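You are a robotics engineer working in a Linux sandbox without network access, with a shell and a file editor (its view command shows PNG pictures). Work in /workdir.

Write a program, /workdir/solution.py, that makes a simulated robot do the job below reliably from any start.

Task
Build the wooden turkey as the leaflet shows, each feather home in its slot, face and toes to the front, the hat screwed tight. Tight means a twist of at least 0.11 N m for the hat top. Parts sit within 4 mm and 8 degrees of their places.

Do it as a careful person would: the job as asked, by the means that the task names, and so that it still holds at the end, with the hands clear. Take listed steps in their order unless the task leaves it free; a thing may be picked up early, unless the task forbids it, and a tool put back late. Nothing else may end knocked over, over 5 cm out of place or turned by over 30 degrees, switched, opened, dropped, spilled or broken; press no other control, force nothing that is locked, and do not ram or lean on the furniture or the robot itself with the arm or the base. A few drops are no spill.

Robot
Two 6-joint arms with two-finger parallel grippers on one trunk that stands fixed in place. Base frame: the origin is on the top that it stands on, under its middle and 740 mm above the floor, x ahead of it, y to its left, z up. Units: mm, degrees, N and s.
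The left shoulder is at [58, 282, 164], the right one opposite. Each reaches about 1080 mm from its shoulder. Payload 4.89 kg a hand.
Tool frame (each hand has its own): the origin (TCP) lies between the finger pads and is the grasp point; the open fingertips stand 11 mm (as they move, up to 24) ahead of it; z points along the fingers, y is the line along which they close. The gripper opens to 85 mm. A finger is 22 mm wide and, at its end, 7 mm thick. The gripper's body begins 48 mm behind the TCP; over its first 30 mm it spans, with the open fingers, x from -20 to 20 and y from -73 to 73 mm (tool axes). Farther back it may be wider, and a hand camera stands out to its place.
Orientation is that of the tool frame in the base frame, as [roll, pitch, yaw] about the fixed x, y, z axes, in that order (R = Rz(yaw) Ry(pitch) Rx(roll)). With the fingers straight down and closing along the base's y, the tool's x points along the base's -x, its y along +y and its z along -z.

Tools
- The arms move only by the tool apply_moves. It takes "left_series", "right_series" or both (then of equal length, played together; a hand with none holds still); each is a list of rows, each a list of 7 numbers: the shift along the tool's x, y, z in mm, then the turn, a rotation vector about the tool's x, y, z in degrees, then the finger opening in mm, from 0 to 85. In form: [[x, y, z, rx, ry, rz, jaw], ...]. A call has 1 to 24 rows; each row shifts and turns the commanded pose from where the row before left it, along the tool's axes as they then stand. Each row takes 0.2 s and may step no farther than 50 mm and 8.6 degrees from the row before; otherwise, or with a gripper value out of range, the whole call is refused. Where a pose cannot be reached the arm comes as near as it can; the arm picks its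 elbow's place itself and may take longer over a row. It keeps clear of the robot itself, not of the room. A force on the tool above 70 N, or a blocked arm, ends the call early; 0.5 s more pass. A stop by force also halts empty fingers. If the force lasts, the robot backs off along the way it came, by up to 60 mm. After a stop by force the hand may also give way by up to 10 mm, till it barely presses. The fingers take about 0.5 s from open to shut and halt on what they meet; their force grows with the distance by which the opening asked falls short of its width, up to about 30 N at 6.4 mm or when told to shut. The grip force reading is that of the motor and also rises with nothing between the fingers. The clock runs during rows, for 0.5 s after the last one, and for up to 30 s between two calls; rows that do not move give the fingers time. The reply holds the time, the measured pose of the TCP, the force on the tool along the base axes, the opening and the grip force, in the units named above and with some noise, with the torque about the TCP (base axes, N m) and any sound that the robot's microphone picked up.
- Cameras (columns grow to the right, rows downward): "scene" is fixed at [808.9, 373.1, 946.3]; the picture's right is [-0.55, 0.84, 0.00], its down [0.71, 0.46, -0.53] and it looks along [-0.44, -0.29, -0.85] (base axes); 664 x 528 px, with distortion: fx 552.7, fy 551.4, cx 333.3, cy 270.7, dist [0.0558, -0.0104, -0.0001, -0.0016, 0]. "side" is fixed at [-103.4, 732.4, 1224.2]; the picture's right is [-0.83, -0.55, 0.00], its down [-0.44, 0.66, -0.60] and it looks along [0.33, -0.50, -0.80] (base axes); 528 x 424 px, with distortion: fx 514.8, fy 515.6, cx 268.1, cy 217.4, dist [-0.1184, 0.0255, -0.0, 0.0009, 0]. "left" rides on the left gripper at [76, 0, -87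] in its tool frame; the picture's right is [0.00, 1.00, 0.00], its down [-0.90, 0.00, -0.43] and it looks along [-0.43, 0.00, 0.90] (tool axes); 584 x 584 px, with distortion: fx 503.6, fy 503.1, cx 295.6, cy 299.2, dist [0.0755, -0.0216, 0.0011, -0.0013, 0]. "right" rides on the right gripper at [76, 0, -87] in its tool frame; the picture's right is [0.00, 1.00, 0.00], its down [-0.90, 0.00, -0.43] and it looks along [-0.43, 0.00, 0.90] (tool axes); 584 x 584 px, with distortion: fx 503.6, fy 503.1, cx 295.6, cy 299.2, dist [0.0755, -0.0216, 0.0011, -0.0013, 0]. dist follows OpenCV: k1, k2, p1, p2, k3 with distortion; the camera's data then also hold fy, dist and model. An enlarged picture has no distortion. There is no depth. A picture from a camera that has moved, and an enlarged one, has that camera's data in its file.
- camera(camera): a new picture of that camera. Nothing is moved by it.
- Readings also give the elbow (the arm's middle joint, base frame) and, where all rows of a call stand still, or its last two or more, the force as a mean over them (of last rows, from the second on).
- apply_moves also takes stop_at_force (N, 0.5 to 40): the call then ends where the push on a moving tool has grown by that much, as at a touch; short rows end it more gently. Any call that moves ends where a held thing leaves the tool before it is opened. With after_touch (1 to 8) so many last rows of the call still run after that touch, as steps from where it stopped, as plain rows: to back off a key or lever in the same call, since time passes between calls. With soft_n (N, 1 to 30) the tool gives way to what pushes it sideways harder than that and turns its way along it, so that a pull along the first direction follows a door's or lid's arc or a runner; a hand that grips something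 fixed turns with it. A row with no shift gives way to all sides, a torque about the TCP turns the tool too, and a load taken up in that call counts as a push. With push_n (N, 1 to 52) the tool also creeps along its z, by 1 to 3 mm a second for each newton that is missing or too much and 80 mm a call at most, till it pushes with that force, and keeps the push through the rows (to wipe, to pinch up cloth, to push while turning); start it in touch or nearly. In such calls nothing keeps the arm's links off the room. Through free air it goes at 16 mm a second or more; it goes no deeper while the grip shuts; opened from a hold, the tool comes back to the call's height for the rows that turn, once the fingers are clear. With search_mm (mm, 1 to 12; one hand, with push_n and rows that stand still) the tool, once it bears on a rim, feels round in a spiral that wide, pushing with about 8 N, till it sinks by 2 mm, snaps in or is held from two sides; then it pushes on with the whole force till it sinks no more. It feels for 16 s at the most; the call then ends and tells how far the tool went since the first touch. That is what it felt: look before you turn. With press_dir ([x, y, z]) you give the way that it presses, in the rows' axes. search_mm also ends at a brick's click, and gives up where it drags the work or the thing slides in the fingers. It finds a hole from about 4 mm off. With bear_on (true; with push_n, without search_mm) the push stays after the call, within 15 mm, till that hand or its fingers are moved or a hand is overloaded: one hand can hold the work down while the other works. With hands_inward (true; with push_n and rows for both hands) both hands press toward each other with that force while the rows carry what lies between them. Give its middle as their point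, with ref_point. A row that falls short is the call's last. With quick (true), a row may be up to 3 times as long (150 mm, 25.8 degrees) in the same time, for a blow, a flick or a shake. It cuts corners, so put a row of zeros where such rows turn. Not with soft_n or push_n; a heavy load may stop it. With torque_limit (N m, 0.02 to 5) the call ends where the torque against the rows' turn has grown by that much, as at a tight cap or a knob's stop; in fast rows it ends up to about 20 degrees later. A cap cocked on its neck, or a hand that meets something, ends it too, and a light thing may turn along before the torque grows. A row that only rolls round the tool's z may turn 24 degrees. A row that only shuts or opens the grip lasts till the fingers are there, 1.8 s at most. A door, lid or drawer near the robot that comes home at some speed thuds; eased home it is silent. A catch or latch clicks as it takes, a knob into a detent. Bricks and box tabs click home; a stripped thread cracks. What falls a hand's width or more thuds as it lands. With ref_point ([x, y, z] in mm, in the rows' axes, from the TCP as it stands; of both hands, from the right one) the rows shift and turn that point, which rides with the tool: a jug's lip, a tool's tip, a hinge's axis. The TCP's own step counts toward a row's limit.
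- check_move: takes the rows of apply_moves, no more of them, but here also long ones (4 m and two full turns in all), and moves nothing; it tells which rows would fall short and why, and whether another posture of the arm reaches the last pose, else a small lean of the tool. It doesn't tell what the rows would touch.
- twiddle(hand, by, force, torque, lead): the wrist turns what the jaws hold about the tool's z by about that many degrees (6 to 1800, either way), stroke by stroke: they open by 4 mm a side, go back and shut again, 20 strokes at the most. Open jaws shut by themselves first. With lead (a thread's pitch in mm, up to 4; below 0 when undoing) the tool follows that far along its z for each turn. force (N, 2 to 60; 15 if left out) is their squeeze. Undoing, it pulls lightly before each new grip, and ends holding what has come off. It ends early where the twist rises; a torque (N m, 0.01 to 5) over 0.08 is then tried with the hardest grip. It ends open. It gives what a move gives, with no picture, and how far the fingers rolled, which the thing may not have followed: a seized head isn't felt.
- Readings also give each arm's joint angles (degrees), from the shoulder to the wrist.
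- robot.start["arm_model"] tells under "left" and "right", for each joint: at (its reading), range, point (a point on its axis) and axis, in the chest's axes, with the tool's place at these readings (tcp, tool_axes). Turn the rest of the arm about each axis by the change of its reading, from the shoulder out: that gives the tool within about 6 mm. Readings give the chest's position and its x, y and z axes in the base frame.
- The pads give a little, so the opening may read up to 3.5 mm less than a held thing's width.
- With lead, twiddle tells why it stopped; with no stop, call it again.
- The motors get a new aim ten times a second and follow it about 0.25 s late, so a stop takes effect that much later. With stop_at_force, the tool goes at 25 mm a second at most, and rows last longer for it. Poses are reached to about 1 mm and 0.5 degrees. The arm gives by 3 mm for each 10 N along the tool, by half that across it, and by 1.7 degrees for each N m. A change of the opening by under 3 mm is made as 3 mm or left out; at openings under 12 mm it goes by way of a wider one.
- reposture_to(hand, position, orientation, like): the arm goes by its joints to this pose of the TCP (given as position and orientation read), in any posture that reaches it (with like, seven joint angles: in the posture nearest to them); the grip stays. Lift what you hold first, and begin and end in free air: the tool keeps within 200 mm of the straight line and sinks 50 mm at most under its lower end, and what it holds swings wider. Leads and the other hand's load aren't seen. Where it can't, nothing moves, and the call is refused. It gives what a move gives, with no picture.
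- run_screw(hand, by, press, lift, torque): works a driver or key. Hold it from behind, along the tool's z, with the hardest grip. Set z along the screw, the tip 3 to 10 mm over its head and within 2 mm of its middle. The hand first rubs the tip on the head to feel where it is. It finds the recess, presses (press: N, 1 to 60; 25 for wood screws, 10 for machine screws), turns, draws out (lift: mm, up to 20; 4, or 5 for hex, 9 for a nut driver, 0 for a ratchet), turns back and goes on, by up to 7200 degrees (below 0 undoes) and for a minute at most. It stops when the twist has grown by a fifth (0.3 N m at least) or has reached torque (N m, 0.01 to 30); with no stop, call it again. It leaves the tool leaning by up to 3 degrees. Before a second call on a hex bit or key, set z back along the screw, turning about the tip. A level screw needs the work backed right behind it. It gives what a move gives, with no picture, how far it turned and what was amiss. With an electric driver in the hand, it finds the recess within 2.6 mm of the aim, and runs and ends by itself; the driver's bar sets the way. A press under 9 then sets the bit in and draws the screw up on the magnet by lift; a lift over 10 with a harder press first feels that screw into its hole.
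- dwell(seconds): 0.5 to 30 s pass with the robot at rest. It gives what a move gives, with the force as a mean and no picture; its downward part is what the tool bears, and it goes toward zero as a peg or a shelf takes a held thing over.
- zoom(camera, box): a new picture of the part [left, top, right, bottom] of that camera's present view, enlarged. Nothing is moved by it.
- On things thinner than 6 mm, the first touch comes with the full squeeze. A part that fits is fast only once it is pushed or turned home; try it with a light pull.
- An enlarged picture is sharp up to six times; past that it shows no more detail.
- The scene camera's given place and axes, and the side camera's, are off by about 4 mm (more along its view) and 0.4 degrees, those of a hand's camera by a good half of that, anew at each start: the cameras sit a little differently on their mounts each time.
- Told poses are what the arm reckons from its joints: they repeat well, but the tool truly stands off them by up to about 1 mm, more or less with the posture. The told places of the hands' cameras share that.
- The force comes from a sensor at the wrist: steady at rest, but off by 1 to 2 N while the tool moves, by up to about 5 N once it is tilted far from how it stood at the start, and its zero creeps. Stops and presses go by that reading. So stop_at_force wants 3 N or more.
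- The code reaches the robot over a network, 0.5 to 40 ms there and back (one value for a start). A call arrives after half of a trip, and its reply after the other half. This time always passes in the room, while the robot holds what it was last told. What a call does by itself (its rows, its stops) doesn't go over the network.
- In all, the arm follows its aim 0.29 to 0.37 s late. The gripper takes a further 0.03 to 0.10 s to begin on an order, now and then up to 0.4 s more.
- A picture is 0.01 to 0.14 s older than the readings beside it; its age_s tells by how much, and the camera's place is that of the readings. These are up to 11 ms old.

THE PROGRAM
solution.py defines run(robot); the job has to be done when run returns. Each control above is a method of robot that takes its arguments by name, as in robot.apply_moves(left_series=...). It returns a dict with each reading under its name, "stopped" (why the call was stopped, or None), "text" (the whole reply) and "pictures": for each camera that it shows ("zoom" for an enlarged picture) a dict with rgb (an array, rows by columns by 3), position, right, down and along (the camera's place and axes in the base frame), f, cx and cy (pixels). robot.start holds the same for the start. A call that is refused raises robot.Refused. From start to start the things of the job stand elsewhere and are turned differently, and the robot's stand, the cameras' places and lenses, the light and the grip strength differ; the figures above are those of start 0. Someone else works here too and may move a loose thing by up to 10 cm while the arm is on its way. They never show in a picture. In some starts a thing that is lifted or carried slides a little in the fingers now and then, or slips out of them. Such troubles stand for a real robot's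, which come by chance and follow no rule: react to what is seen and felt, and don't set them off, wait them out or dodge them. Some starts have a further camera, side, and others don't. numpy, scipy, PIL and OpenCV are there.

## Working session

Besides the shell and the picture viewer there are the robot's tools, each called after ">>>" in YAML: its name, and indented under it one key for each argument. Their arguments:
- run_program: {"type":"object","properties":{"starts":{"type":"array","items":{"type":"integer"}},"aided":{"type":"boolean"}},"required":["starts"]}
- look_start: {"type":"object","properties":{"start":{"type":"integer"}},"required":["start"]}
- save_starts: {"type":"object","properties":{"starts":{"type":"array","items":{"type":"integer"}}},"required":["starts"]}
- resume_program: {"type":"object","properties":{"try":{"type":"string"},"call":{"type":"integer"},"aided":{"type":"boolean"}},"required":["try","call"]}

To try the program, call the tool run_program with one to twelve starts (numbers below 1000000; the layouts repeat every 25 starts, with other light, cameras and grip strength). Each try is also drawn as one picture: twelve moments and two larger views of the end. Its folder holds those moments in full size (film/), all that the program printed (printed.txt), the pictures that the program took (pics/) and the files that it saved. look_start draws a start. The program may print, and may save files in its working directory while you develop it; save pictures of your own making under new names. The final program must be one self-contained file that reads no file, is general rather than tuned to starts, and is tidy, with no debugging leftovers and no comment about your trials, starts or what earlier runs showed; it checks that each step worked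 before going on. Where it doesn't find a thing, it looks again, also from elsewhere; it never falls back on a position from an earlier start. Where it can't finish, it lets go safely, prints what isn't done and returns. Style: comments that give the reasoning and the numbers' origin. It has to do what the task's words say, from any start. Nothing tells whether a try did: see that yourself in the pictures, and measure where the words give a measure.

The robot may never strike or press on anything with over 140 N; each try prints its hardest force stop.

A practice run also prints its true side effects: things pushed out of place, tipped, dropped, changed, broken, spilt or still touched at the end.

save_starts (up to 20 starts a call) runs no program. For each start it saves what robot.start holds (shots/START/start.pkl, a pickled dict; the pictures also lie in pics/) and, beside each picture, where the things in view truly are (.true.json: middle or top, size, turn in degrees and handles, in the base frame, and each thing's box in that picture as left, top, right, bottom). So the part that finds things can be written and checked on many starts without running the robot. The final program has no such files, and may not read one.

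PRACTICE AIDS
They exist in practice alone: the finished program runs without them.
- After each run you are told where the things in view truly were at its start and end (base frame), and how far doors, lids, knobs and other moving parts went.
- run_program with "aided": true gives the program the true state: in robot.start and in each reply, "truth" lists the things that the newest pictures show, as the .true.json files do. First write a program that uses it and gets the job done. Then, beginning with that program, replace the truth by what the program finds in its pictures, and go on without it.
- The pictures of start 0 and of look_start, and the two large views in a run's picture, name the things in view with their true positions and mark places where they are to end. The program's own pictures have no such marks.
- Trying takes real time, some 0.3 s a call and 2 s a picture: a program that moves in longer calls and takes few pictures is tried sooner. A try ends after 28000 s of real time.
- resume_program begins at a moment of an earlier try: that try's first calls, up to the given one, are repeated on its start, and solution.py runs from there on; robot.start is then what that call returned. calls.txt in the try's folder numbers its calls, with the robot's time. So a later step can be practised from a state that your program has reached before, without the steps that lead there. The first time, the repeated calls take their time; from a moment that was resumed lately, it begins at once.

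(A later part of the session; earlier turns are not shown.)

```bash
cd /workdir && ls && wc -l src/* && cat mk.sh && cat src/j_plan.py
```

```text
devlog.py
dims.py
dr.py
drop.py
drv.py
drv2.py
dv.py
e1.py
ed.py
kin.py
lg.sh
lib0.py
mk.sh
mont.py
ov.py
p1.py
pics
pr.sh
rect.py
rs.sh
runs
shots
sim.py
sim2.py
solution.py
src
src_v1
src_v2
src_v3
src_v4
start0
stop1.py
t1.py
t10.py
t11.py
t12.py
t13.py
t14.py
t15.py
t16.py
t2.py
t20.py
t21.py
t22.py
t23.py
t24.py
t25.py
t26.py
t27.py
t28.py
t3.py
t30.py
t31.py
t32.py
t33.py
t34.py
t35.py
t36.py
t37.py
t38.py
t39.py
t4.py
t40.py
t41.py
t42.py
t43.py
t44.py
t45.py
t46.py
t47.py
t48.py
t5.py
t6.py
t7.py
t8.py
t9.py
v
vw.py
why.py
x1.py
x2.py
x3.py
x4.py
x5.py
x6.py
y1.py
y2.py
y3.py
y4.py
y5.py
y6.py
y7.py
    80 src/a_head.py
    97 src/b_kin.py
   111 src/c_shapes.py
   180 src/d_things.py
   134 src/d_z_robot.py
   212 src/e_vision.py
   221 src/f_search.py
   138 src/g_clear.py
   173 src/h_rig.py
   199 src/i_scene.py
   377 src/j_plan.py
   150 src/k_job.py
   392 src/l_build.py
  2464 total
#!/bin/bash
cd /workdir; cat src/*.py "$@" > solution.py; python3 -m pyflakes solution.py 2>/dev/null | head; python3 -c "import ast;ast.parse(open('solution.py').read())"


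# ---------------------------------------------------------------- choosing grips

HOVER = 100.0  # from this far above its grip, a thing is in the middle of the hand's picture
LET_GO = 6  # by this much the fingers open to let go of a thing in its seat
STAND_OFF = 50.0  # from this far, the camera sees a seat past the thing that is to go there
POOR = 3.0  # a grip that costs this much leaves the thing's pose in doubt, and is a last resort
SHORT_GRIP = 0.5  # the cost of a grip on only the last 12 mm of a feather
ASTRIDE = 15  # with this opening the fingertips pass the post on both sides
ROOMY = 10.0  # a way with this much slack stays free whatever a later, closer look shows


@dataclass(eq=False)
class Grip:
    tool: np.ndarray  # the tool's pose in the thing's frame
    point: tuple  # of the thing, between the pads
    width: float
    cost: float


def grips_at(point, width, past, yaws, cost=0.0, tilts=range(-180, 180, 15)):
    """Grips from the top, turned by yaws and then tilted about the line along which the fingers close.

    The fingertips reach past the point by so many mm."""
    return [Grip(shift(*point) @ turn(z=yaw) @ turn(y=tilt) @ DOWN @ shift(z=past - finger_reach(width)),
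                 point, width, cost + (tilt / 42) ** 2) for yaw in yaws for tilt in tilts]


@lru_cache(None)
def grips_of(kind):
    if kind in FEATHERS:
        width, _, top = kind.shape.high
        # With the short grip, the gripper's knuckles stay above the row of feathers behind.
        # A grip by the edges leaves more ways for the wrist, but does not set the faces straight.
        return (grips_at((0, 0, top - 14), 8, 14, (0, 180)) + grips_at((0, 0, top - 6), 8, 6, (0, 180), SHORT_GRIP, (0,))
                + grips_at((0, 0, QUILL + 0.71 * (top - QUILL)), 2 * width, 6, (90, 270), POOR)
                + grips_at((0, 0, QUILL - 12), 10, 4, (90, 270), 2 * POOR, (-90, 90)))
    all_round = range(0, 360, 30)
    return {
        # By the post the stand can be dragged but hardly turned; it serves once feathers are in the hub.
        STAND: grips_at((0, 45, 75), 64, 12, (0, 180)) + grips_at((0, POST_Y, 50), 10, 10, (90, 270), POOR),
        # Held by heel and inner toes, the feet cannot tip when they meet the post; held by their sides, they can.
        FEET: grips_at((0, -12, 6), 56.5, 5, (0, 180)) + grips_at((0, -7, 6), 55, 5, (90, 270), POOR),
        BODY: grips_at((0, 0, 28), 58, 10, all_round),
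        WINGS: grips_at((0, 0, 44), 28, 7, (0, 180)) + grips_at((0, 0, 38), 78, 10, (90, 270), 2.0),
        COLLAR: grips_at((0, 0, 9), 32, 7, all_round),
        # The fingers keep away from the beak and the eyes.
        HEAD: grips_at((0, 0, 18), 42, 8, (65, 90, 115, 245, 270, 295))
        + grips_at((0, 0, 18), 42, 8, (45, 135, 225, 315), POOR),
        BRIM: grips_at((0, 0, 5), 52, 3.5, all_round),
        HAT: grips_at((0, 0, 8), 32, 4, all_round)}[kind]


def grips_on(thing):
    """The grips that come from above and close sideways, lifted as far as the table asks."""
    pose, grips = thing.pose, []
    for grip in grips_of(thing.kind):
        tool = pose @ grip.tool
        if abs(tool[2, 1]) < 0.7 and tool[2, 2] < -0.45:
            lowest = apply(tool, np.vstack(pad_solids(grip.width)))[:, 2].min()
            cost = grip.cost + (math.degrees(math.acos(min(-tool[2, 2], 1))) / 42) ** 2 + (tool[2, 1] / 0.4) ** 2
            # A fallen thing may lie on another one; then the fingertips reach only just past its middle.
            for floor, extra in [(0.8, 0)] + [(max(apply(pose, grip.point)[2] - 2, 0.8), 1)] * thing.fallen:
                lifted = shift(z=max(floor - lowest, 0)) @ tool
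                grips.append(replace(grip, tool=inv(pose) @ lifted, cost=cost + extra))
    return grips


@dataclass(eq=False)
class Seat:
    """A place for a thing, which goes in by sinking along the z of pose."""
    kind: Kind
    carrier: Thing  # None stands for the table
    pose: np.ndarray  # of the thing when it is home, in the carrier's frame
    rims: tuple = (0.0,)  # how far out of home it may catch on its way in, the farthest first
    spare: float = 0.0  # how far out of home it may be let go
    name: str = None  # only the turkey's seats have one

    @property
    def entry(self):
        return self.rims[0]

    @property
    def screwed(self):
        return self.name is not None and self.kind is HAT

    def turns(self):
        """The ways in which the thing fits this seat."""
        return [replace(self, pose=self.pose @ turn(z=yaw)) for yaw in range(0, 360, max(self.kind.period, 30))]

    def at(self, height):
        return self.carrier.pose @ self.pose @ shift(z=height) if self.carrier else shift(z=height) @ self.pose

    @property
    def out(self):
        return (self.at(1) - self.at(0))[:3, 3]

    def height_of(self, pose):
        return (pose - self.at(0))[:3, 3] @ self.out


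def turkey(stand):
    """The leaflet's steps in their order; each is a list of seats."""
    steps = []
    for rack, row in ((LONG_RACK, BACK_ROW), (SHORT_RACK, FRONT_ROW)):
        kinds = FAN[rack]
        angles = 18 * (np.arange(len(kinds)) - (len(kinds) - 1) / 2)
        # From the outside in, so that the camera has room on the inner side.
        steps.append([Seat(kinds[index], stand, slot_pose(row, angles[index]) @ shift(z=-SLOT_DEPTH), (SLOT_DEPTH,),
                           name=f"{kinds[index].name} in slot {index + 1}")
                      for index in np.argsort(-abs(angles), kind="stable")])
    height = BASE_TOP
    for kind, hole, rise in ((FEET, 0, 10), (BODY, 0, 56), (WINGS, 40, 8), (COLLAR, 0, 14), (HEAD, 0, 36),
                             (BRIM, 0, 8), (HAT, 0, 0)):
        rims = tuple(top - height for top in (STUD_TOP, SHOULDER_TOP) if top > height)
        # The gripper's palm cannot follow far down the post. A part may slide the rest of its way
        # once the post is 12 mm up its hole.
        spare = 0.0 if kind is HAT else rims[-1] - 12
        steps.append([Seat(kind, stand, shift(0, POST_Y, height - hole), rims, spare, kind.name)])
        height += rise
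    return steps


@dataclass(eq=False)
class Plan:
    arm: Arm
    thing: Thing
    grip: Grip
    seat: Seat
    cost: float
    opening: int = OPEN  # on the way to the grip


def postures_for(hand, poses):
    postures = [inverse(hand, pose) for pose in poses]
    return None if any(posture is None for posture in postures) else np.array(postures)


def strain(postures):
    """A cost for postures near the joints' ends, where a small correction may not be possible."""
    return np.sum(np.maximum(0, 1 - np.minimum(postures - JOINT_LOW, JOINT_HIGH - postures).min(0) / 12) ** 2) * 4


def way_to_grip(thing, grip):
    """Tool poses from the grip out to where the hand hovers."""
    tool = thing.pose @ grip.tool
    return [shift(*height * thing.out) @ tool for height in np.linspace(0, HOVER, 11)]


def heights_to(seat):
    """How far out of its home a thing is on its way there: finely where it may be let go."""
    top = seat.entry + STAND_OFF
    return np.r_[np.arange(top, seat.spare + 3, -8), np.linspace(seat.spare, 0, 1 + math.ceil(seat.spare / 4))]


def postures_at(hand, seat, tool):
    """The postures in and before a seat, with the tool so in the thing's frame; None if there are none."""
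    poses = [seat.at(height) @ tool for height in (seat.spare, seat.entry + STAND_OFF)]
    sight = unit(apply(inv(poses[1]) @ seat.at(seat.entry), np.zeros(3)) - CAMERA_AT) @ turn(y=-CAMERA_LEAN)[:3, 2]
    seen = seat.carrier is None or sight > math.cos(math.radians(30))  # the picture's half width
    postures = postures_for(hand, poses) if poses[0][2, 2] < -0.15 and seen else None
    # For screwing, the tool has to stand upright, and the wrist needs room for strokes of 130 degrees.
    if postures is not None and seat.screwed and (poses[0][2, 2] > -0.998 or abs(postures[0, 5]) > 70):
        return None
    return postures


def slide_cost(slide):
    """A slide within 45 mm and 25 degrees, which leaves the stand about where it was, comes before all others."""
    shares = math.hypot(*slide[:2]) / 45, abs(slide[2]) / 25
    return max(*shares, 1), sum(shares)


class Planner:
    """Finds out which arm can take a thing to a seat, and how.

    Costs are blurred by up to whim, so that a new try need not repeat one that went wrong."""

    def __init__(self, scene, arms, whim=0.0):
        self.scene, self.arms = scene, arms
        self.luck = lru_cache(None)(lambda *key: whim * scene.dice.random())
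        self.room = lru_cache(None)(lambda hand, *but: Room(hand, scene.obstacles(but)))
        self.parked = {}
        for hand in HANDS:
            free = self.room(hand).slack(PARKED, gripper_lumps(OPEN, 12)) > 5
            self.parked[hand] = robot_balls(hand, np.array(PARKED)[free])[0]

    def slack(self, room, poses, *openings, lumps=NO_LUMPS):
        """The slack at each pose of a way, with the other arm parked where it hinders least."""
        postures = [inverse(room.hand, pose) for pose in poses]
        postures = np.array(list(takewhile(lambda posture: posture is not None, postures)))
        slack = np.full(len(poses), -np.inf)
        if len(postures):
            balls = robot_balls(room.hand, postures[[0, -1]])[0].reshape(-1, 4)
            apart = ball_gap(balls, self.parked[other(room.hand)]).max(initial=-1) - SELF_MARGIN
            lumps = np.vstack([lumps, *(gripper_lumps(opening, 4) for opening in openings)])
            slack[:len(postures)] = np.minimum(room.slack(postures, lumps), apart)
        return slack

    def opening_for(self, hand, thing, grip):
        """The opening with which the fingers get to the grip, and their slack; None if none does."""
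        poses = way_to_grip(thing, grip)
        openings = (min(round(grip.width + extra), OPEN) for extra in (20, 12, 7))
        opening = next((opening for opening in openings if all(
            self.slack(self.room(hand), some, opening).min() >= AT_WORK for some in (poses[:1], poses))), None)
        if opening is None or not self.comes_alone(hand, thing, grip):
            return None
        return opening, self.slack(self.room(hand, thing), poses[1:4], opening).min()

    def comes_alone(self, hand, thing, grip):
        """Whether the fingers pinch nothing else, and nothing is caught as they lift the thing."""
        poses, room = way_to_grip(thing, grip), self.room(hand, thing, thing.carrier)
        if self.slack(room, poses, lumps=pinch_lumps(round(grip.width))).min() < (0 if thing.fallen else AT_WORK):
            return False
        load = apply(inv(grip.tool), shape_lumps(thing.kind.shape))
        return thing.fallen or thing.kind is STAND or self.slack(room, poses[1:], lumps=load).min() >= AT_WORK

    def release_height(self, hand, thing, tool, width, seat, least=AT_WORK):
        """How near home the gripper can bring the thing, and its slack so far; None if not near enough."""
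        heights, room = heights_to(seat), self.room(hand, thing, *self.scene.riders(thing))
        openings = round(width), min(round(width + LET_GO), OPEN)
        poses = [seat.at(height) @ tool for height in heights]
        last = np.argmax(heights <= seat.spare)
        if self.slack(room, poses[last:last + 1], *openings)[0] < least:
            return None
        slack = np.minimum.accumulate(self.slack(room, poses, *openings))
        return (heights[max(np.sum(slack >= AT_WORK) - 1, last)], slack[last]) if slack[last] >= least else None

    def best(self, things, seats, worst=math.inf):
        """The cheapest plan that takes one of the things to one of the seats, with a grip under the worst cost."""
        plans = []
        for thing in things:
            for grip, arm in product([grip for grip in grips_on(thing) if grip.cost < worst], self.arms):
                pick = postures_for(arm.hand, way_to_grip(thing, grip)[::10])
                own = grip.cost + self.luck(arm) + self.luck(grip) + sum(
                    max(gap(miss, thing.pose @ grip.tool)) < 12 for miss in arm.misses)
                for seat in seats if pick is not None else ():
                    place = postures_at(arm.hand, seat, grip.tool)
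                    if place is not None:
                        way = travel(pick[1] - arm.joints) + travel(place[1] - pick[1])
                        plans.append(Plan(arm, thing, grip, seat, own + strain(pick) + strain(place) + way / 2000))
        good, openings = [], {}
        for plan in sorted(plans, key=lambda plan: plan.cost):
            if len(good) > 7 or any(plan.cost > earlier.cost for earlier in good):
                break
            hand, grip = plan.arm.hand, plan.grip
            if (hand, grip) not in openings:
                openings[hand, grip] = self.opening_for(hand, plan.thing, grip)
            opening = openings[hand, grip]
            release = opening and self.release_height(hand, plan.thing, grip.tool, grip.width, plan.seat)
            if release:
                plan.opening = opening[0]
                plan.cost += min(release[0] / 20, 1) + 2 / opening[1] + 1 / release[1]
                good.append(plan)
        return min(good, key=lambda plan: plan.cost, default=None)

    def seat_for_load(self, arm, seats):
        """The nearest of the seats that the thing in the hand can go to as it is held, or None."""
        tool, options = inv(arm.load.local), []
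        for seat in seats:
            place = postures_at(arm.hand, seat, tool)
            if place is not None:
                options.append((strain(place) + travel(place[1] - arm.joints) / 2000 + self.luck(seat), seat))
        for _, seat in sorted(options, key=lambda option: option[0]):
            if self.release_height(arm.hand, arm.load, tool, arm.load_width, seat, least=0.0):
                return seat
        return None

    def stops_for(self, thing):
        """Places at which a thing can wait upright, each with its turns: free rack holes, or spots on the table."""
        if thing.kind not in FEATHERS:
            return self.spots_for(thing, np.eye(4))
        holes = [Seat(thing.kind, rack, shift(*place, RACK_FLOOR), (RACK_TOP - RACK_FLOOR,))
                 for rack in self.scene.racks if not rack.missing for place in RACK_PLACES[rack.kind]]
        return [hole.turns() for hole in holes if all(
            gap(hole.pose, rider.local)[0] > 15 for rider in self.scene.riders(hole.carrier) if rider is not thing)]

    def spots_for(self, thing, rest):
        """Free spots on the table for a thing that lies so, each with its turns."""
        spots = table_grid(self.scene.region + [[90], [-90]], 35, 10).reshape(-1, 3)
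        room, centred = self.scene.room_at(spots, [thing]), shift(*-apply(rest, thing.kind.shape.middle)[:2]) @ rest
        # Best is a roomy spot that both arms reach well.
        merit = np.minimum(room, 110) - np.linalg.norm(spots[:, :2] - (380, 0), axis=1) / 8
        stops = []
        while len(stops) < 6 and np.any(room > thing.kind.shape.radius + 25):
            spot = spots[np.argmax(np.where(room > thing.kind.shape.radius + 25, merit, -np.inf))]
            room[np.linalg.norm(spots - spot, axis=1) < 130] = 0
            stops.append([Seat(thing.kind, None, on_table(*spot[:2], yaw) @ centred) for yaw in range(0, 360, 45)])
        return stops

    def by_way_of(self, thing, seats, worst):
        """A plan that sets a thing upright where it can be taken on to one of the seats, or None."""
        for stop in self.stops_for(thing):
            useful = [seat for seat in stop if self.best([Thing(thing.kind, seat.pose, seat.carrier)], seats, worst)]
            plan = self.best([thing], useful)
            if plan:
                return plan
        return None

    def out_of_corner(self, thing):
        """A plan that lays a fallen thing in the open, as nearly upright as one grip allows; or None."""
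        for rest in sorted(thing.kind.rests, key=lambda rest: -rest[2, 2] + self.scene.dice.random() / 2):
            for stop in self.spots_for(thing, rest)[:3]:
                plan = self.best([thing], stop)
                if plan:
                    return plan
        return None

    def press_on(self, thing):
        """A plan that sets two fingertips on a part, one on each side of the post; or None."""
        grips = grips_at((0, 0, thing.kind.shape.high[2]), ASTRIDE, 0, range(0, 360, 90), tilts=(0, -40, 40))
        for grip, arm in sorted(product(grips, self.arms), key=lambda pair: pair[0].cost + self.luck(*pair)):
            if self.slack(self.room(arm.hand, thing), way_to_grip(thing, grip), ASTRIDE).min() >= AT_WORK:
                return Plan(arm, thing, grip, None, grip.cost, ASTRIDE)
        return None

    def drag_out(self, thing):
        """A plan that draws a thing into the open under the shut fingertips; or None."""
        def room_after(step):
            points = np.vstack([thing.corners + step + height * Z for height in (0, HOVER / 2, HOVER)])
            outside = np.abs(points[:, :2] - np.clip(points[:, :2], *self.scene.region)).max()
            return self.scene.room_at(points, [thing]).min() - outside

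        steps = [apply(turn(z=heading), 50 * X) for heading in range(0, 360, 20)]
        steps = [step for step in steps if min(room_after(step / 4), room_after(step / 2)) > room_after(0) - 1]
        points = apply(thing.pose, np.array(list({grip.point for grip in grips_of(thing.kind)}), float))
        points[:, 2] = np.minimum(points[:, 2] + np.min(thing.kind.shape.high - thing.kind.shape.low), thing.corners[:, 2].max())
        grips = [replace(grip, tool=inv(thing.pose) @ grip.tool, cost=grip.cost + np.linalg.norm(point - thing.middle) / 30)
                 for point in points for grip in grips_at(point, 0, 0, range(0, 360, 45), tilts=(0, -30, 30))]
        for step in sorted(steps, key=lambda step: 10 * self.scene.dice.random() - room_after(step))[:4]:
            for grip, arm in sorted(product(grips, self.arms), key=lambda pair: pair[0].cost + self.luck(*pair)):
                way = way_to_grip(thing, grip)
                way = way[::3] + [shift(*share * step) @ pose for share in (0.5, 1) for pose in way[::5]]
                if self.slack(self.room(arm.hand, thing), way, 0).min() >= AT_WORK:
                    return Plan(arm, thing, grip, Seat(thing.kind, None, shift(*step) @ thing.pose), grip.cost, 0)
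        return None

    def ease_of(self, pose):
        """The slack, up to ROOMY, that the arms have with the stand at this pose.

        The shoulders have to swing past the long feathers, which must not hang over the waiting parts
        either; and in their slots the short feathers leave no choice of grip."""
        back_row, front_row = turkey(Thing(STAND, pose))[:2]
        fan = np.vstack([apply(seat.at(0), LONG_SHAPE.corners[0]) for seat in back_row])
        ease = min(ball_gap(with_radii(fan, 5), SHOULDER_SWEEP), ROOMY)
        for thing in self.scene.known():
            if thing.carrier is self.scene.racks[1] or thing in self.scene.parts.values():
                away, own = (np.linalg.norm((points - thing.middle)[:, :2], axis=1) for points in (fan, thing.corners))
                ease = min(ease, away.min() - own.max() - 4)
        gone = [self.scene.stand, *self.scene.riders(self.scene.stand), *self.scene.riders(self.scene.racks[0])]
        for seat in front_row:
            if ease < AT_WORK or any(thing.built == seat.name for thing in gone):
                continue
            ways = [[seat.at(height) @ grip.tool for height in np.linspace(0, seat.entry + STAND_OFF + ROOMY, 4)]
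                    for grip in grips_of(seat.kind) if grip.cost == SHORT_GRIP]
            ease = min(ease, max(self.slack(self.room(hand, *gone), way, 14).min() for hand in HANDS for way in ways))
        return ease

    def slide_for_room(self):
        """A plan that slides the stand the least way that gives the arms room; None if it had best stay."""
        stand, scene = self.scene.stand, self.scene
        best, least = None, max(self.ease_of(stand.pose) + 3, AT_WORK)
        rim = np.vstack([beads(a, b, 0, 12)[:, :3] for a, b in pairwise(STAND_RIM)])
        steps = np.arange(-90, 91, 15)
        for x, y, yaw in sorted(product(steps, steps, range(-48, 49, 12)), key=slide_cost):
            if least > ROOMY:
                break
            way = np.array([shift(*share * np.array([x, y])) @ stand.pose @ turn(z=share * yaw) for share in (0.3, 0.6, 1)])
            points = placed(way, rim).reshape(-1, 3)
            if scene.room_at(points, [stand, *scene.riders(stand)]).min() < 8 or np.any(points[:, :2] != np.clip(points[:, :2], *scene.region)):
                continue
            ease = self.ease_of(way[-1])
            plan = self.best([stand], [Seat(STAND, None, way[-1])]) if ease >= min(least, ROOMY) else None
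            if plan:
                best, least = plan, ease + 3
        return best
```

```bash
cd /workdir && cat src/k_job.py src/l_build.py
```

```text
# ---------------------------------------------------------------- getting about and looking

# Camera places and targets that show the left half of the table; the right arm takes their
# mirror images. The hand stays well above the cards, which are the tallest things at 265 mm.
SURVEY = [((400, 250, 640), (230, 280, 0), 0), ((260, 130, 600), (480, 170, 0), 0),
          ((200, 120, 600), (60, 190, 0), -60), ((330, 300, 620), (520, 480, 0), 0),
          ((420, 330, 620), (250, 560, 0), 0)]
ABOVE_ALL = 330.0


def load_lumps(arm):
    return apply(arm.load.local, shape_lumps(arm.load.kind.shape)) if arm.load else NO_LUMPS


class Worker:
    """Takes the hands about the table, and keeps the scene up to date with their cameras."""

    def __init__(self, robot):
        self.rig, self.scene = Rig(robot), Scene()
        self.arms = list(self.rig.arms.values())
        self.surveys = 0

    def idle(self, arm):
        return self.rig.arms[other(arm.hand)]

    def way(self, arm, goal, thorough=True):
        room = Room(arm.hand, self.scene.obstacles([arm.load]), self.idle(arm).joints)
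        lumps = np.vstack([gripper_lumps(opening, 10) for opening in {arm.opening, arm.opening if arm.load else arm.jaw}])
        margins, spreads = (ON_THE_WAY, (8, 15, 25, 35)) if thorough else (ON_THE_WAY[:1], (15,))
        ways = (route(room, arm.joints, goal, lumps, load_lumps(arm), margin, spreads) for margin in margins)
        return next((way for way in ways if way is not None), None)

    def has_room(self, arm, postures):
        room = Room(arm.hand, self.scene.obstacles([arm.load]))
        return room.slack(postures, gripper_lumps(OPEN, 12), load_lumps(arm)) > 5

    def go(self, arm, way):
        poses = []
        for a, b in zip(way, way[1:]):
            poses += poses[-1:] * 2 + by_joints(arm.hand, a, b)  # it halts at each corner
        self.rig.move(arm, poses)

    def park(self, arm, keep_free):
        """Parks an arm up to 50 mm clear of the balls keep_free. Tells whether that worked."""
        spots = np.array(PARKED)
        gaps = np.minimum(ball_gap(robot_balls(arm.hand, spots)[0], keep_free), 50)
        free = self.has_room(arm, spots) & (gaps > SELF_MARGIN)
        # An arm that is turned toward the middle is soon in the way again.
        order = np.lexsort((travel(spots - arm.joints) + 15 * np.maximum(spots[:, 0], 0), -gaps))
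        spots = spots[order[free[order]]]
        for spot, thorough in chain(product(spots, [False]), product(spots[:1], [True])):
            way = self.way(arm, spot, thorough)
            if way is not None:
                self.go(arm, way)
                return True
        return False

    def travel(self, arm, pose, then=(), sight=np.zeros((0, 4))):
        """Takes a hand to a pose, with the other arm out of the way of that and of the poses then."""
        postures = postures_for(arm.hand, [pose, *then])
        if postures is None:
            raise Setback(f"the {arm.hand} arm cannot reach there")
        idle = self.idle(arm)
        keep_free = np.vstack([*robot_balls(arm.hand, postures)[0], sight])
        for attempt in range(3):
            if attempt == 2:  # the arms may each stand in the other's way
                self.park(arm, robot_balls(idle.hand, np.array([idle.joints, *PARKED[:5]]))[0].reshape(-1, 4))
            passed = robot_balls(arm.hand, np.linspace(arm.joints, postures[0], 6))[0].reshape(-1, 4)
            for needed in [np.vstack([keep_free, passed])] * (attempt > 0) + [keep_free]:
                is_clear = attempt == 0 and ball_gap(idle.balls, needed) > 40 and idle.pose[2, 3] > ABOVE_ALL
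                if is_clear or self.park(idle, needed):
                    break
            way = self.way(arm, postures[0]) if ball_gap(idle.balls, keep_free) > SELF_MARGIN else None
            if way is not None:
                return self.go(arm, way)
        raise Setback(f"the {arm.hand} arm finds no free way")

    def survey(self, arm):
        """Views of an arm's half of the table; a later survey takes them from somewhat other places."""
        views = []
        for eye, target, heading in SURVEY:
            for spread in (min(self.surveys // 2, 2) * 50, 0):
                pose = looking(eye + self.scene.dice.normal(0, spread, 3) * [1, 1, 0], target, heading)
                pose = pose if arm.hand == "left" else MIRROR @ pose @ MIRROR
                posture = inverse(arm.hand, pose)
                if posture is not None and self.has_room(arm, [posture])[0]:
                    self.travel(arm, pose)
                    views.append(self.rig.look(arm))
                    break
        self.surveys += 1
        return views

    def look_down_on(self, point, size, earlier=(), best_lean=0):
        """A whole and an enlarged view of a place from above all things, from elsewhere than the earlier views."""
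        eyes = np.array([view.pose[:3, 3] for view in earlier] + [np.full(3, 1e4)])
        screens = [(shape, inv(pose)) for shape, pose in self.scene.screens()
                   if shape.distance(apply(inv(pose), point)) > 30]
        options = []
        for arm, heading, lean in product(self.arms, range(0, 360, 30), (5, 20, 35, 48)):
            pose = aimed_at(point, (ABOVE_ALL + 130 - point[2]) / math.cos(math.radians(lean)), heading, lean)
            posture = inverse(arm.hand, pose)
            if posture is not None:
                eye = apply(pose, CAMERA_AT)
                sight = beads(point + [0, 0, 25], eye, 12, 20)[:-4]
                hidden = sum(shape.hides(apply(back, eye), apply(back, point[None] + [0, 0, 5]))[0]
                             for shape, back in screens)
                own = np.vstack([MAST, arm_balls(arm.hand, posture)[0][0, :WRIST_BALL + 5]])
                hidden += (ball_gap(own, sight) < 0) + 0.5 * bool(arm.load)
                cost = (5 * hidden + 3 * np.exp(-np.linalg.norm(eyes - eye, axis=1) / 120).sum() + abs(lean - best_lean) / 20
                        + travel(posture - arm.joints) / 2000 + strain(posture[None]) + 0.3 * self.scene.dice.random())
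                options.append((cost, arm, pose, posture, sight))
        for _, arm, pose, posture, sight in sorted(options, key=lambda option: option[0]):
            if self.has_room(arm, [posture])[0]:
                self.travel(arm, pose, sight=sight)
                return [self.rig.look(arm), self.rig.look(arm, point + block(*[(-size, size)] * 2, (0, 1)))]
        return []

    def find(self, thing, views, region):
        """Searches the views for a thing, and adds views of the likeliest places till it is sure."""
        shape, closer = thing.kind.shape, []
        for looks in range(4):
            if thing.fallen:
                fit = self.scene.search_fallen(thing, views + closer, region)
            else:
                fit = self.scene.search(thing, views + closer, region, most=4 + 2 * looks)
            # How a fallen thing lies shows only in slanting views from two sides.
            if fit.pose is None or looks == 3 or fit.match > SURE and looks >= 2 * thing.fallen:
                break
            closer += self.look_down_on(apply(fit.pose, shape.middle), shape.radius + 40, closer[::2], 35 * thing.fallen)
        found = fit.match > (FOUND_FALLEN if thing.fallen else FOUND)
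        if found:
            thing.put(settled(shape, fit.pose))
        return found

    def look_round(self):
        for arm in self.arms:
            self.rig.glide(arm, shift(z=max(450 - arm.pose[2, 3], 0)) @ arm.pose, ROW_SHIFT)
        views = []
        for arm in self.arms:
            own = self.survey(arm)
            self.rig.calibrate(arm, own)
            views += own
        self.scene.region = table_bounds(views)
        for thing in self.scene.loose:
            self.find(thing, views, TABLE)
        for rack in self.scene.racks:
            if not rack.missing:
                self.scene.sort_feathers(rack, views)


# ---------------------------------------------------------------- building

HOME = 3.3  # a part that stops farther out of its seat than this has not gone in; 4 mm are allowed
TIGHT = 0.16  # N m; the 0.11 that is asked, and a margin for the torque reading's noise of 0.02
LEAD = 1.0  # the stud's thread is M6
SHOWING = shift(440, 110, 470) @ DOWN  # where the left hand holds a thing up to the right one's camera
PATIENCE = 14  # so many tries are spent on one part


class Builder(Worker):

    def __init__(self, robot):
        super().__init__(robot)
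        self.steps = turkey(self.scene.stand)
        self.sought = set()  # what has been looked for since the last part went in
        self.roomy = np.eye(4)  # the stand's pose when the room round it was last weighed up
        self.slides = 0
        self.presses = 0  # how often the part on the post has been pressed down
        self.inspected = False

    def open_seats(self):
        """The seats that are still empty, step by step."""
        filled = {thing.built for thing in self.scene.things}
        steps = [[seat for seat in step if seat.name not in filled] for step in self.steps]
        return [step for step in steps if step]

    # Looking at the work

    def check_site(self, arm, thing):
        """Looks at a thing that is about to be touched, and at what stands round it."""
        views, before = [self.rig.look(arm)], thing.pose
        if not self.scene.follow(thing.base, views):
            thing.base.missing = True
            raise Setback(f"the {thing.base.kind.name} is not where it was")
        if max(gap(before, thing.pose)) > 12:
            raise Setback(f"the {thing.base.kind.name} has been moved")
        for stray in self.scene.strays(views[0], [thing.base, *self.sought]):
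            stray.missing = True
            raise Setback(f"the {stray.kind.name} is not where it was")
        return views

    def show(self, arm):
        """Lets the other hand look from the side at how a thing has slid and turned between the pads."""
        thing, viewer = arm.load, self.idle(arm)
        flip = np.eye(4) if arm.hand == "left" else MIRROR
        self.travel(arm, flip @ SHOWING @ flip)
        self.travel(viewer, flip @ aimed_at(apply(SHOWING, [0, 0, 40]), 300, 90, 70) @ flip)
        if gap(arm.pose, flip @ SHOWING @ flip)[0] > 20:
            raise Setback("the arms were in each other's way")
        fingers = Shape(gripper_solids(arm.opening)[:4])
        nearby = np.vstack([thing.corners, apply(arm.pose, block((-30, 30), (0,), (-25, 45)))])
        views = [self.rig.look(viewer, nearby, masked=False)]
        # With the fingers measured in the same picture, the errors of the two arms cancel.
        tool = fit_pose(fingers, arm.pose, views, [1.5, 0.1, 1.5, 0.1, 0.3, 0.1], [(thing.kind.shape, thing.pose)]).pose
        shape, screens = thing.kind.shape, [(fingers, tool)]
        starts = [tool @ thing.local] + [
            slide_onto_edges(shape, tool @ thing.local, views, screens, 15, tool @ turn(x=90), range(low, low + 30, 3))
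            for low in (-45, -15, 15)]
        fit = best_of(fit_pose(shape, start, views, [4, 0.05, 4, 0.1, 6, 0.1], screens, frame=tool) for start in starts)
        if fit.match > 0.3:
            thing.local = inv(tool) @ fit.pose
        arm.unsure = False

    def sight(self, arm, seat):
        """Measures the held thing and its seat in the same pictures, so that the camera's errors cancel."""
        thing, carrier = arm.load, seat.carrier
        views = self.check_site(arm, carrier) if carrier else [self.rig.look(arm)]
        mouth = apply(seat.at(seat.entry), thing.kind.shape.middle * [1, 1, 0] + block((-25, 25), (-25, 25), (0,)))
        views.append(self.rig.look(arm, np.vstack([thing.corners, mouth])))
        # One camera tells badly how far off a thing is and how it leans, so these are taken from the grip.
        doubt = [0.6, 0.5, 0.05, 0.6, 0.1, 0.7] if thing.kind in FEATHERS else [2, 0.5, 0.01, 0.05, 0.05, 3]
        fit = fit_pose(thing.kind.shape, thing.pose, views, doubt, self.scene.screens([thing]), 3.0, 0.2, arm.pose)
        if arm.tries == 1 and (fit.match < 0.25 or gap(fit.pose, thing.pose)[0] > 3.5):
            arm.unsure = True
            raise Setback(f"the {thing.kind.name} has shifted in the fingers")
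        thing.put(fit.pose, arm)
        if carrier:
            fit = fit_pose(carrier.kind.shape, carrier.pose, views, [3, 3, 0.3, 0.1, 0.1, 1.5],
                           self.scene.screens([carrier]), 2.5, 0.2)
            carrier.put(fit.pose)

    def confirm(self, thing, seat, views, within=HOME):
        """Tells whether the views show a thing in a seat, and notes whether it is home, within so many mm."""
        heights = np.arange(0, seat.entry + 1, 5)
        fit = self.scene.in_seat(thing, [seat.at(height) for height in heights[:4]], views)
        if fit.match < SURE:
            fit = self.scene.in_seat(thing, [seat.at(height) for height in heights], views)
        if fit.match > FOUND:
            height = seat.height_of(fit.pose)
            thing.put(seat.at(0 if height < within else height), seat.carrier)
            thing.built = seat.name if height < within and (thing.built or not seat.screwed) else None
        return fit.match > FOUND

    def look_for(self, thing):
        """Looks for a thing where it was, then round about there, then all over the table."""
        self.sought.add(thing)
        scene, shape = self.scene, thing.kind.shape
        if thing.base.local is not None:
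            views = self.look_down_on(thing.middle, shape.radius + NUDGE / 2, best_lean=45 if thing.carrier else 0)
            if thing.carrier:
                seat = Seat(thing.kind, thing.carrier, thing.local)
                seat = next((seat for step in self.steps for seat in step if seat.kind is thing.kind
                             and gap(seat.at(0), thing.pose)[0] < 5), seat)
                if scene.follow(thing.base, views[:1]) and self.confirm(thing, seat, views):
                    return
            elif not thing.fallen and scene.follow(thing, views):
                return
            thing.built, thing.fallen = None, thing in scene.feathers or thing in scene.parts.values()
            if self.find(thing, views, thing.middle[:2] + [[-2 * NUDGE], [2 * NUDGE]]):
                return
        views = [view for arm in self.arms for view in self.survey(arm)]
        if self.find(thing, views, TABLE) and thing in scene.racks:
            scene.sort_feathers(thing, views)

    # Taking and putting

    def back_out(self, arm):
        """Notes what the fingers have lost, and leaves a tight place by the way the hand came in."""
        if arm.load and arm.width < arm.load_width - 3:
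            thing, arm.load = arm.load, None
            thing.put(on_table(*thing.middle[:2]) @ thing.kind.rests[-1])
            thing.missing = thing.fallen = True
            self.sought.discard(thing)
            self.rig.set_jaw(arm, OPEN)
        if arm.way_out:
            out, clear = arm.way_out
            self.rig.glide(arm, shift(*out * max((clear - arm.pose)[:3, 3] @ out, 0)) @ arm.pose)
            arm.way_out = None

    def reach(self, plan):
        """Brings the open fingers close above a thing, looking from higher up and again from there."""
        arm, thing, grip, rig = plan.arm, plan.thing, plan.grip, self.rig
        arm.jaw, way, kind = plan.opening, way_to_grip(thing, grip), thing.kind
        arm.misses.append(way[0])
        self.travel(arm, way[-1], way[:1])
        arm.way_out = thing.out, way[-1]
        views = self.check_site(arm, thing)
        if thing.carrier in self.scene.racks:
            self.scene.sort_feathers(thing.carrier, views)
            thing.missing = self.scene.in_seat(thing, [thing.pose], views).match < GONE
            if thing.missing or thing.kind is not kind:
                raise Setback(f"the {kind.name} is not in that hole")
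        tips = apply(thing.pose @ grip.tool, np.vstack(pad_solids(plan.opening))) @ thing.out
        height = min((thing.corners @ thing.out).max() - tips.min() + 10, HOVER)
        rig.glide(arm, shift(*height * thing.out) @ thing.pose @ grip.tool)
        self.check_site(arm, thing)

    def enclose(self, plan):
        """Brings the open fingers round a thing."""
        self.reach(plan)
        if self.rig.feel(plan.arm, plan.thing.pose @ plan.grip.tool) > 3:
            plan.thing.missing = True
            raise Setback(f"the fingers met something on their way to the {plan.thing.kind.name}")

    def grasp(self, plan):
        self.enclose(plan)
        self.rig.set_jaw(plan.arm, 0)
        if abs(plan.arm.width - plan.grip.width) > 4:
            self.rig.set_jaw(plan.arm, plan.opening)
            plan.thing.missing = True
            raise Setback(f"the fingers missed the {plan.thing.kind.name}")
        plan.arm.misses.clear()

    def pick(self, plan):
        arm, thing = plan.arm, plan.thing
        self.grasp(plan)
        arm.load, arm.load_width, arm.tries = thing, arm.width, 0
        arm.unsure = plan.seat.carrier is not None and (thing.fallen or plan.grip.cost >= POOR)
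        thing.carrier, thing.local, thing.fallen = arm, inv(plan.grip.tool), False
        self.back_out(arm)

    def slide(self, plan):
        """Drags the stand over the table."""
        arm, stand = plan.arm, plan.thing
        self.roomy, self.slides = np.eye(4), self.slides + 1
        self.grasp(plan)
        # It takes some 11 N; much more means that the stand has met something.
        self.rig.feel(arm, plan.seat.at(0) @ plan.grip.tool, 30)
        stand.put(settled(STAND.shape, arm.pose @ inv(plan.grip.tool)))
        stand.missing = True
        self.rig.set_jaw(arm, plan.opening)

    def press_down(self, plan):
        """Frees a part that hangs cocked on the post; the fingertips meet its high side first."""
        self.reach(plan)
        plan.thing.missing = True
        self.rig.feel(plan.arm, shift(z=-10) @ plan.thing.pose @ plan.grip.tool, 2 * PUSH)

    def drag(self, plan):
        """Draws a thing over the table; the pads' rubber holds it better than the table does."""
        arm, thing = plan.arm, plan.thing
        step = (plan.seat.at(0) - thing.pose)[:3, 3]
        self.reach(plan)
        thing.missing = True
        self.rig.feel(arm, shift(z=-8) @ thing.pose @ plan.grip.tool)
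        self.rig.press(arm, straight(arm.pose, shift(*step) @ arm.pose, 5.0), Z)
        thing.local = shift(*step) @ thing.pose

    def sink(self, arm, seat, height):
        """Lowers the held thing into its seat, down to that height if it can. Returns where it ended."""
        def push(force, start=None):
            left = seat.height_of(arm.load.pose) - height
            if left > 1:  # a thing that can be taken all the way is pushed till it bears
                goal = shift(*-(left + (0 if height else 4)) * seat.out) @ (arm.pose if start is None else start)
                self.rig.feel(arm, goal, force, start)
            return seat.height_of(arm.load.pose)

        out = push(TOUCH, seat.at(seat.height_of(arm.load.pose)) @ inv(arm.load.local))
        # A feather would turn in the fingers rather than slide over the rim.
        for rim in seat.rims if seat.name and seat.kind not in FEATHERS else ():
            # The hat's thread begins 3.5 mm inside it; there it stops till it is turned.
            if rim - (1.7 if seat.screwed else 3.5) < out < rim + 3.5:
                self.rig.press(arm, [arm.pose] * 2, seat.out, search_mm=3)
                out = push(TOUCH)
        return push(PUSH) if out < seat.rims[-1] - 3.5 and not seat.screwed else out

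    def insert(self, arm, seat):
        thing, rig = arm.load, self.rig
        arm.tries += 1

        def tool_at(height):
            return seat.at(height) @ inv(thing.local)

        sweep = [tool_at(0) @ turn(z=roll) for roll in (-70, 70) if seat.screwed]
        self.travel(arm, tool_at(seat.entry + STAND_OFF), [tool_at(seat.spare), *sweep])
        arm.way_out = seat.out, tool_at(seat.entry + STAND_OFF)
        for height in (12, 9):
            self.sight(arm, seat)
            release = Planner(self.scene, [arm]).release_height(arm.hand, thing, inv(thing.local), arm.load_width, seat, 0)
            if release is None or postures_at(arm.hand, seat, inv(thing.local)) is None:
                raise Setback(f"there is no room to put in the {thing.kind.name} as it is held")
            rig.glide(arm, tool_at(seat.entry + height))
        out = self.sink(arm, seat, release[0])
        if out > (seat.entry - 1.7 if seat.screwed else seat.spare + HOME) or arm.width < arm.load_width - 3:
            arm.unsure = True
            raise Setback(f"the {thing.kind.name} did not go in")
        arm.load = None
        thing.put(seat.at(0), seat.carrier)
        thing.missing = True
        if seat.screwed:
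            return self.screw(arm, thing, seat)
        rig.set_jaw(arm, arm.load_width + LET_GO)
        self.back_out(arm)
        if seat.carrier:
            # Seen from the end, heights tell badly. What was felt to go home need only still be there;
            # what seems to sit high gets another look from the side.
            views = self.check_site(arm, thing) + [rig.look(arm, thing.corners)]
            self.confirm(thing, seat, views, 3 * HOME if abs(out) < HOME else HOME)
            thing.missing = seat.height_of(thing.pose) > 1 or thing.missing

    def screw(self, arm, hat, seat):
        """Screws down the hat, round which the fingers stand, till it holds the twist."""
        hat.missing = True
        for _ in range(6):  # the thread is some 6 turns long
            self.rig.twiddle(arm, 900, TIGHT, LEAD)
            views = self.check_site(arm, hat) + [self.rig.look(arm, hat.corners)]
            if not self.confirm(hat, seat, views, 1.5 * HOME):
                hat.missing = True
                raise Setback("the hat has come off the stud")
            if self.rig.holds_twist(arm, TIGHT - 0.02):
                if seat.height_of(hat.pose) < HOME:
                    hat.built = seat.name
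                    return self.back_out(arm)
                self.rig.twiddle(arm, -360, TIGHT * 2, -LEAD)  # it binds too early: free it and start anew
        raise Setback("the hat does not get tight")

    # The job

    def inspect(self):
        """Looks the finished turkey over; what is not in its seat any more counts as missing."""
        scene = self.scene
        views = self.look_down_on(scene.stand.middle, 170)
        scene.follow(scene.stand, views[:1])
        for thing in scene.riders(scene.stand):
            if scene.shows_well(thing, views[0]):
                thing.missing = scene.in_seat(thing, [thing.pose], views).match < GONE
        self.inspected = True

    def advance(self, whim):
        """Does the next thing that the job calls for. Tells whether all is done."""
        scene = self.scene
        for arm in self.arms:
            self.back_out(arm)
        if not self.surveys:
            self.look_round()
        wanted = [seat.kind for step in self.open_seats()[:1] for seat in step]
        needed = [scene.stand] + [each for thing in scene.things if thing.kind in wanted for each in (thing, thing.base)]
        for thing in scene.things:
            if thing.missing and (thing in needed or thing not in self.sought):
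                self.look_for(thing)
        if scene.stand.missing:
            raise Setback("the stand is not to be seen")
        if not self.open_seats():
            done = self.inspected
            if not done:
                self.inspect()
            return done
        step, planner = self.open_seats()[0], Planner(scene, self.arms, whim)
        holder = next((arm for arm in self.arms if arm.load), None)
        slide = None
        if not holder and step[0].kind in FEATHERS and self.slides < 4 and max(gap(self.roomy, scene.stand.pose)) > 5:
            slide, self.roomy = planner.slide_for_room(), scene.stand.pose
        if holder:
            self.put_down(holder, planner, step)
        elif slide:
            self.slide(slide)
        else:
            self.fetch(planner, step)
        return False

    def put_down(self, arm, planner, seats):
        """Takes the held thing to one of the seats, or else to where it can be gripped anew."""
        thing = arm.load
        if arm.unsure:
            self.show(arm)
        choices = chain([seat.turns() for seat in seats if seat.kind is thing.kind and arm.tries < 4],
                        planner.stops_for(thing) if arm.tries < 7 else [],
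                        *(planner.spots_for(thing, rest) for rest in thing.kind.rests[::-1]))
        seat = next(filter(None, (planner.seat_for_load(arm, choice) for choice in choices)), None)
        if seat is None:
            raise Setback(f"there is no place to put the {thing.kind.name}")
        self.insert(arm, seat)

    def fetch(self, planner, step):
        """Takes a part to one of the step's seats, if need be by way of a stop."""
        def parts(seat):
            return [thing for thing in self.scene.known()
                    if thing.kind is seat.kind and not (thing.built or thing.missing or thing.base.missing)]

        def plans():
            for worst, seat in product((POOR, math.inf), step):
                yield planner.best(parts(seat), seat.turns(), worst)
                yield from (planner.by_way_of(thing, seat.turns(), worst) for thing in parts(seat))
            yield from (planner.out_of_corner(thing) for seat in step for thing in parts(seat) if not thing.carrier)

        for thing in parts(step[0]) if step[0].kind not in FEATHERS else ():
            if thing.carrier and step[0].screwed:
                if plan := planner.best([thing], step):
                    self.enclose(plan)
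                    return self.screw(plan.arm, thing, step[0])
            elif thing.carrier and self.presses < 2 and (plan := planner.press_on(thing)):
                self.presses += 1
                return self.press_down(plan)
        plan = next(filter(None, plans()), None)
        if plan is None:
            for thing in parts(step[0]):
                if not thing.carrier and (plan := planner.drag_out(thing)):
                    return self.drag(plan)
                thing.missing = True  # it may lie otherwise than it seemed
            raise Setback(f"there is no way yet to mount the {step[0].name}")
        self.presses = 0
        self.pick(plan)
        if plan.arm.unsure:
            self.show(plan.arm)
        self.insert(plan.arm, plan.seat)

    def build(self):
        """Works till the turkey is finished, or one part has used up its tries."""
        tries, fewest = 0, math.inf
        while tries < PATIENCE:
            try:
                if self.advance(whim=0.7 * tries):
                    return
            except Setback as setback:
                print(f"Trying again: {setback}.")
            left = sum(map(len, self.open_seats()))
            tries += 1
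            if left < fewest:
                tries, fewest = 0, left
                self.sought.clear()

    def leave(self):
        """Sets down what is still held, and takes both hands up and away."""
        for arm in self.arms:
            for whim in range(PATIENCE):
                with suppress(Setback):
                    self.back_out(arm)
                    if arm.load:
                        self.put_down(arm, Planner(self.scene, self.arms, whim), [])
            with suppress(Setback):
                self.back_out(arm)
                self.park(arm, self.idle(arm).balls)


def run(robot):
    builder = Builder(robot)
    builder.build()
    builder.leave()
    left = [seat.name for step in builder.open_seats() for seat in step]
    print("Not done: " + ", ".join(left) + "." if left else "The turkey is built and its hat is tight.")
```

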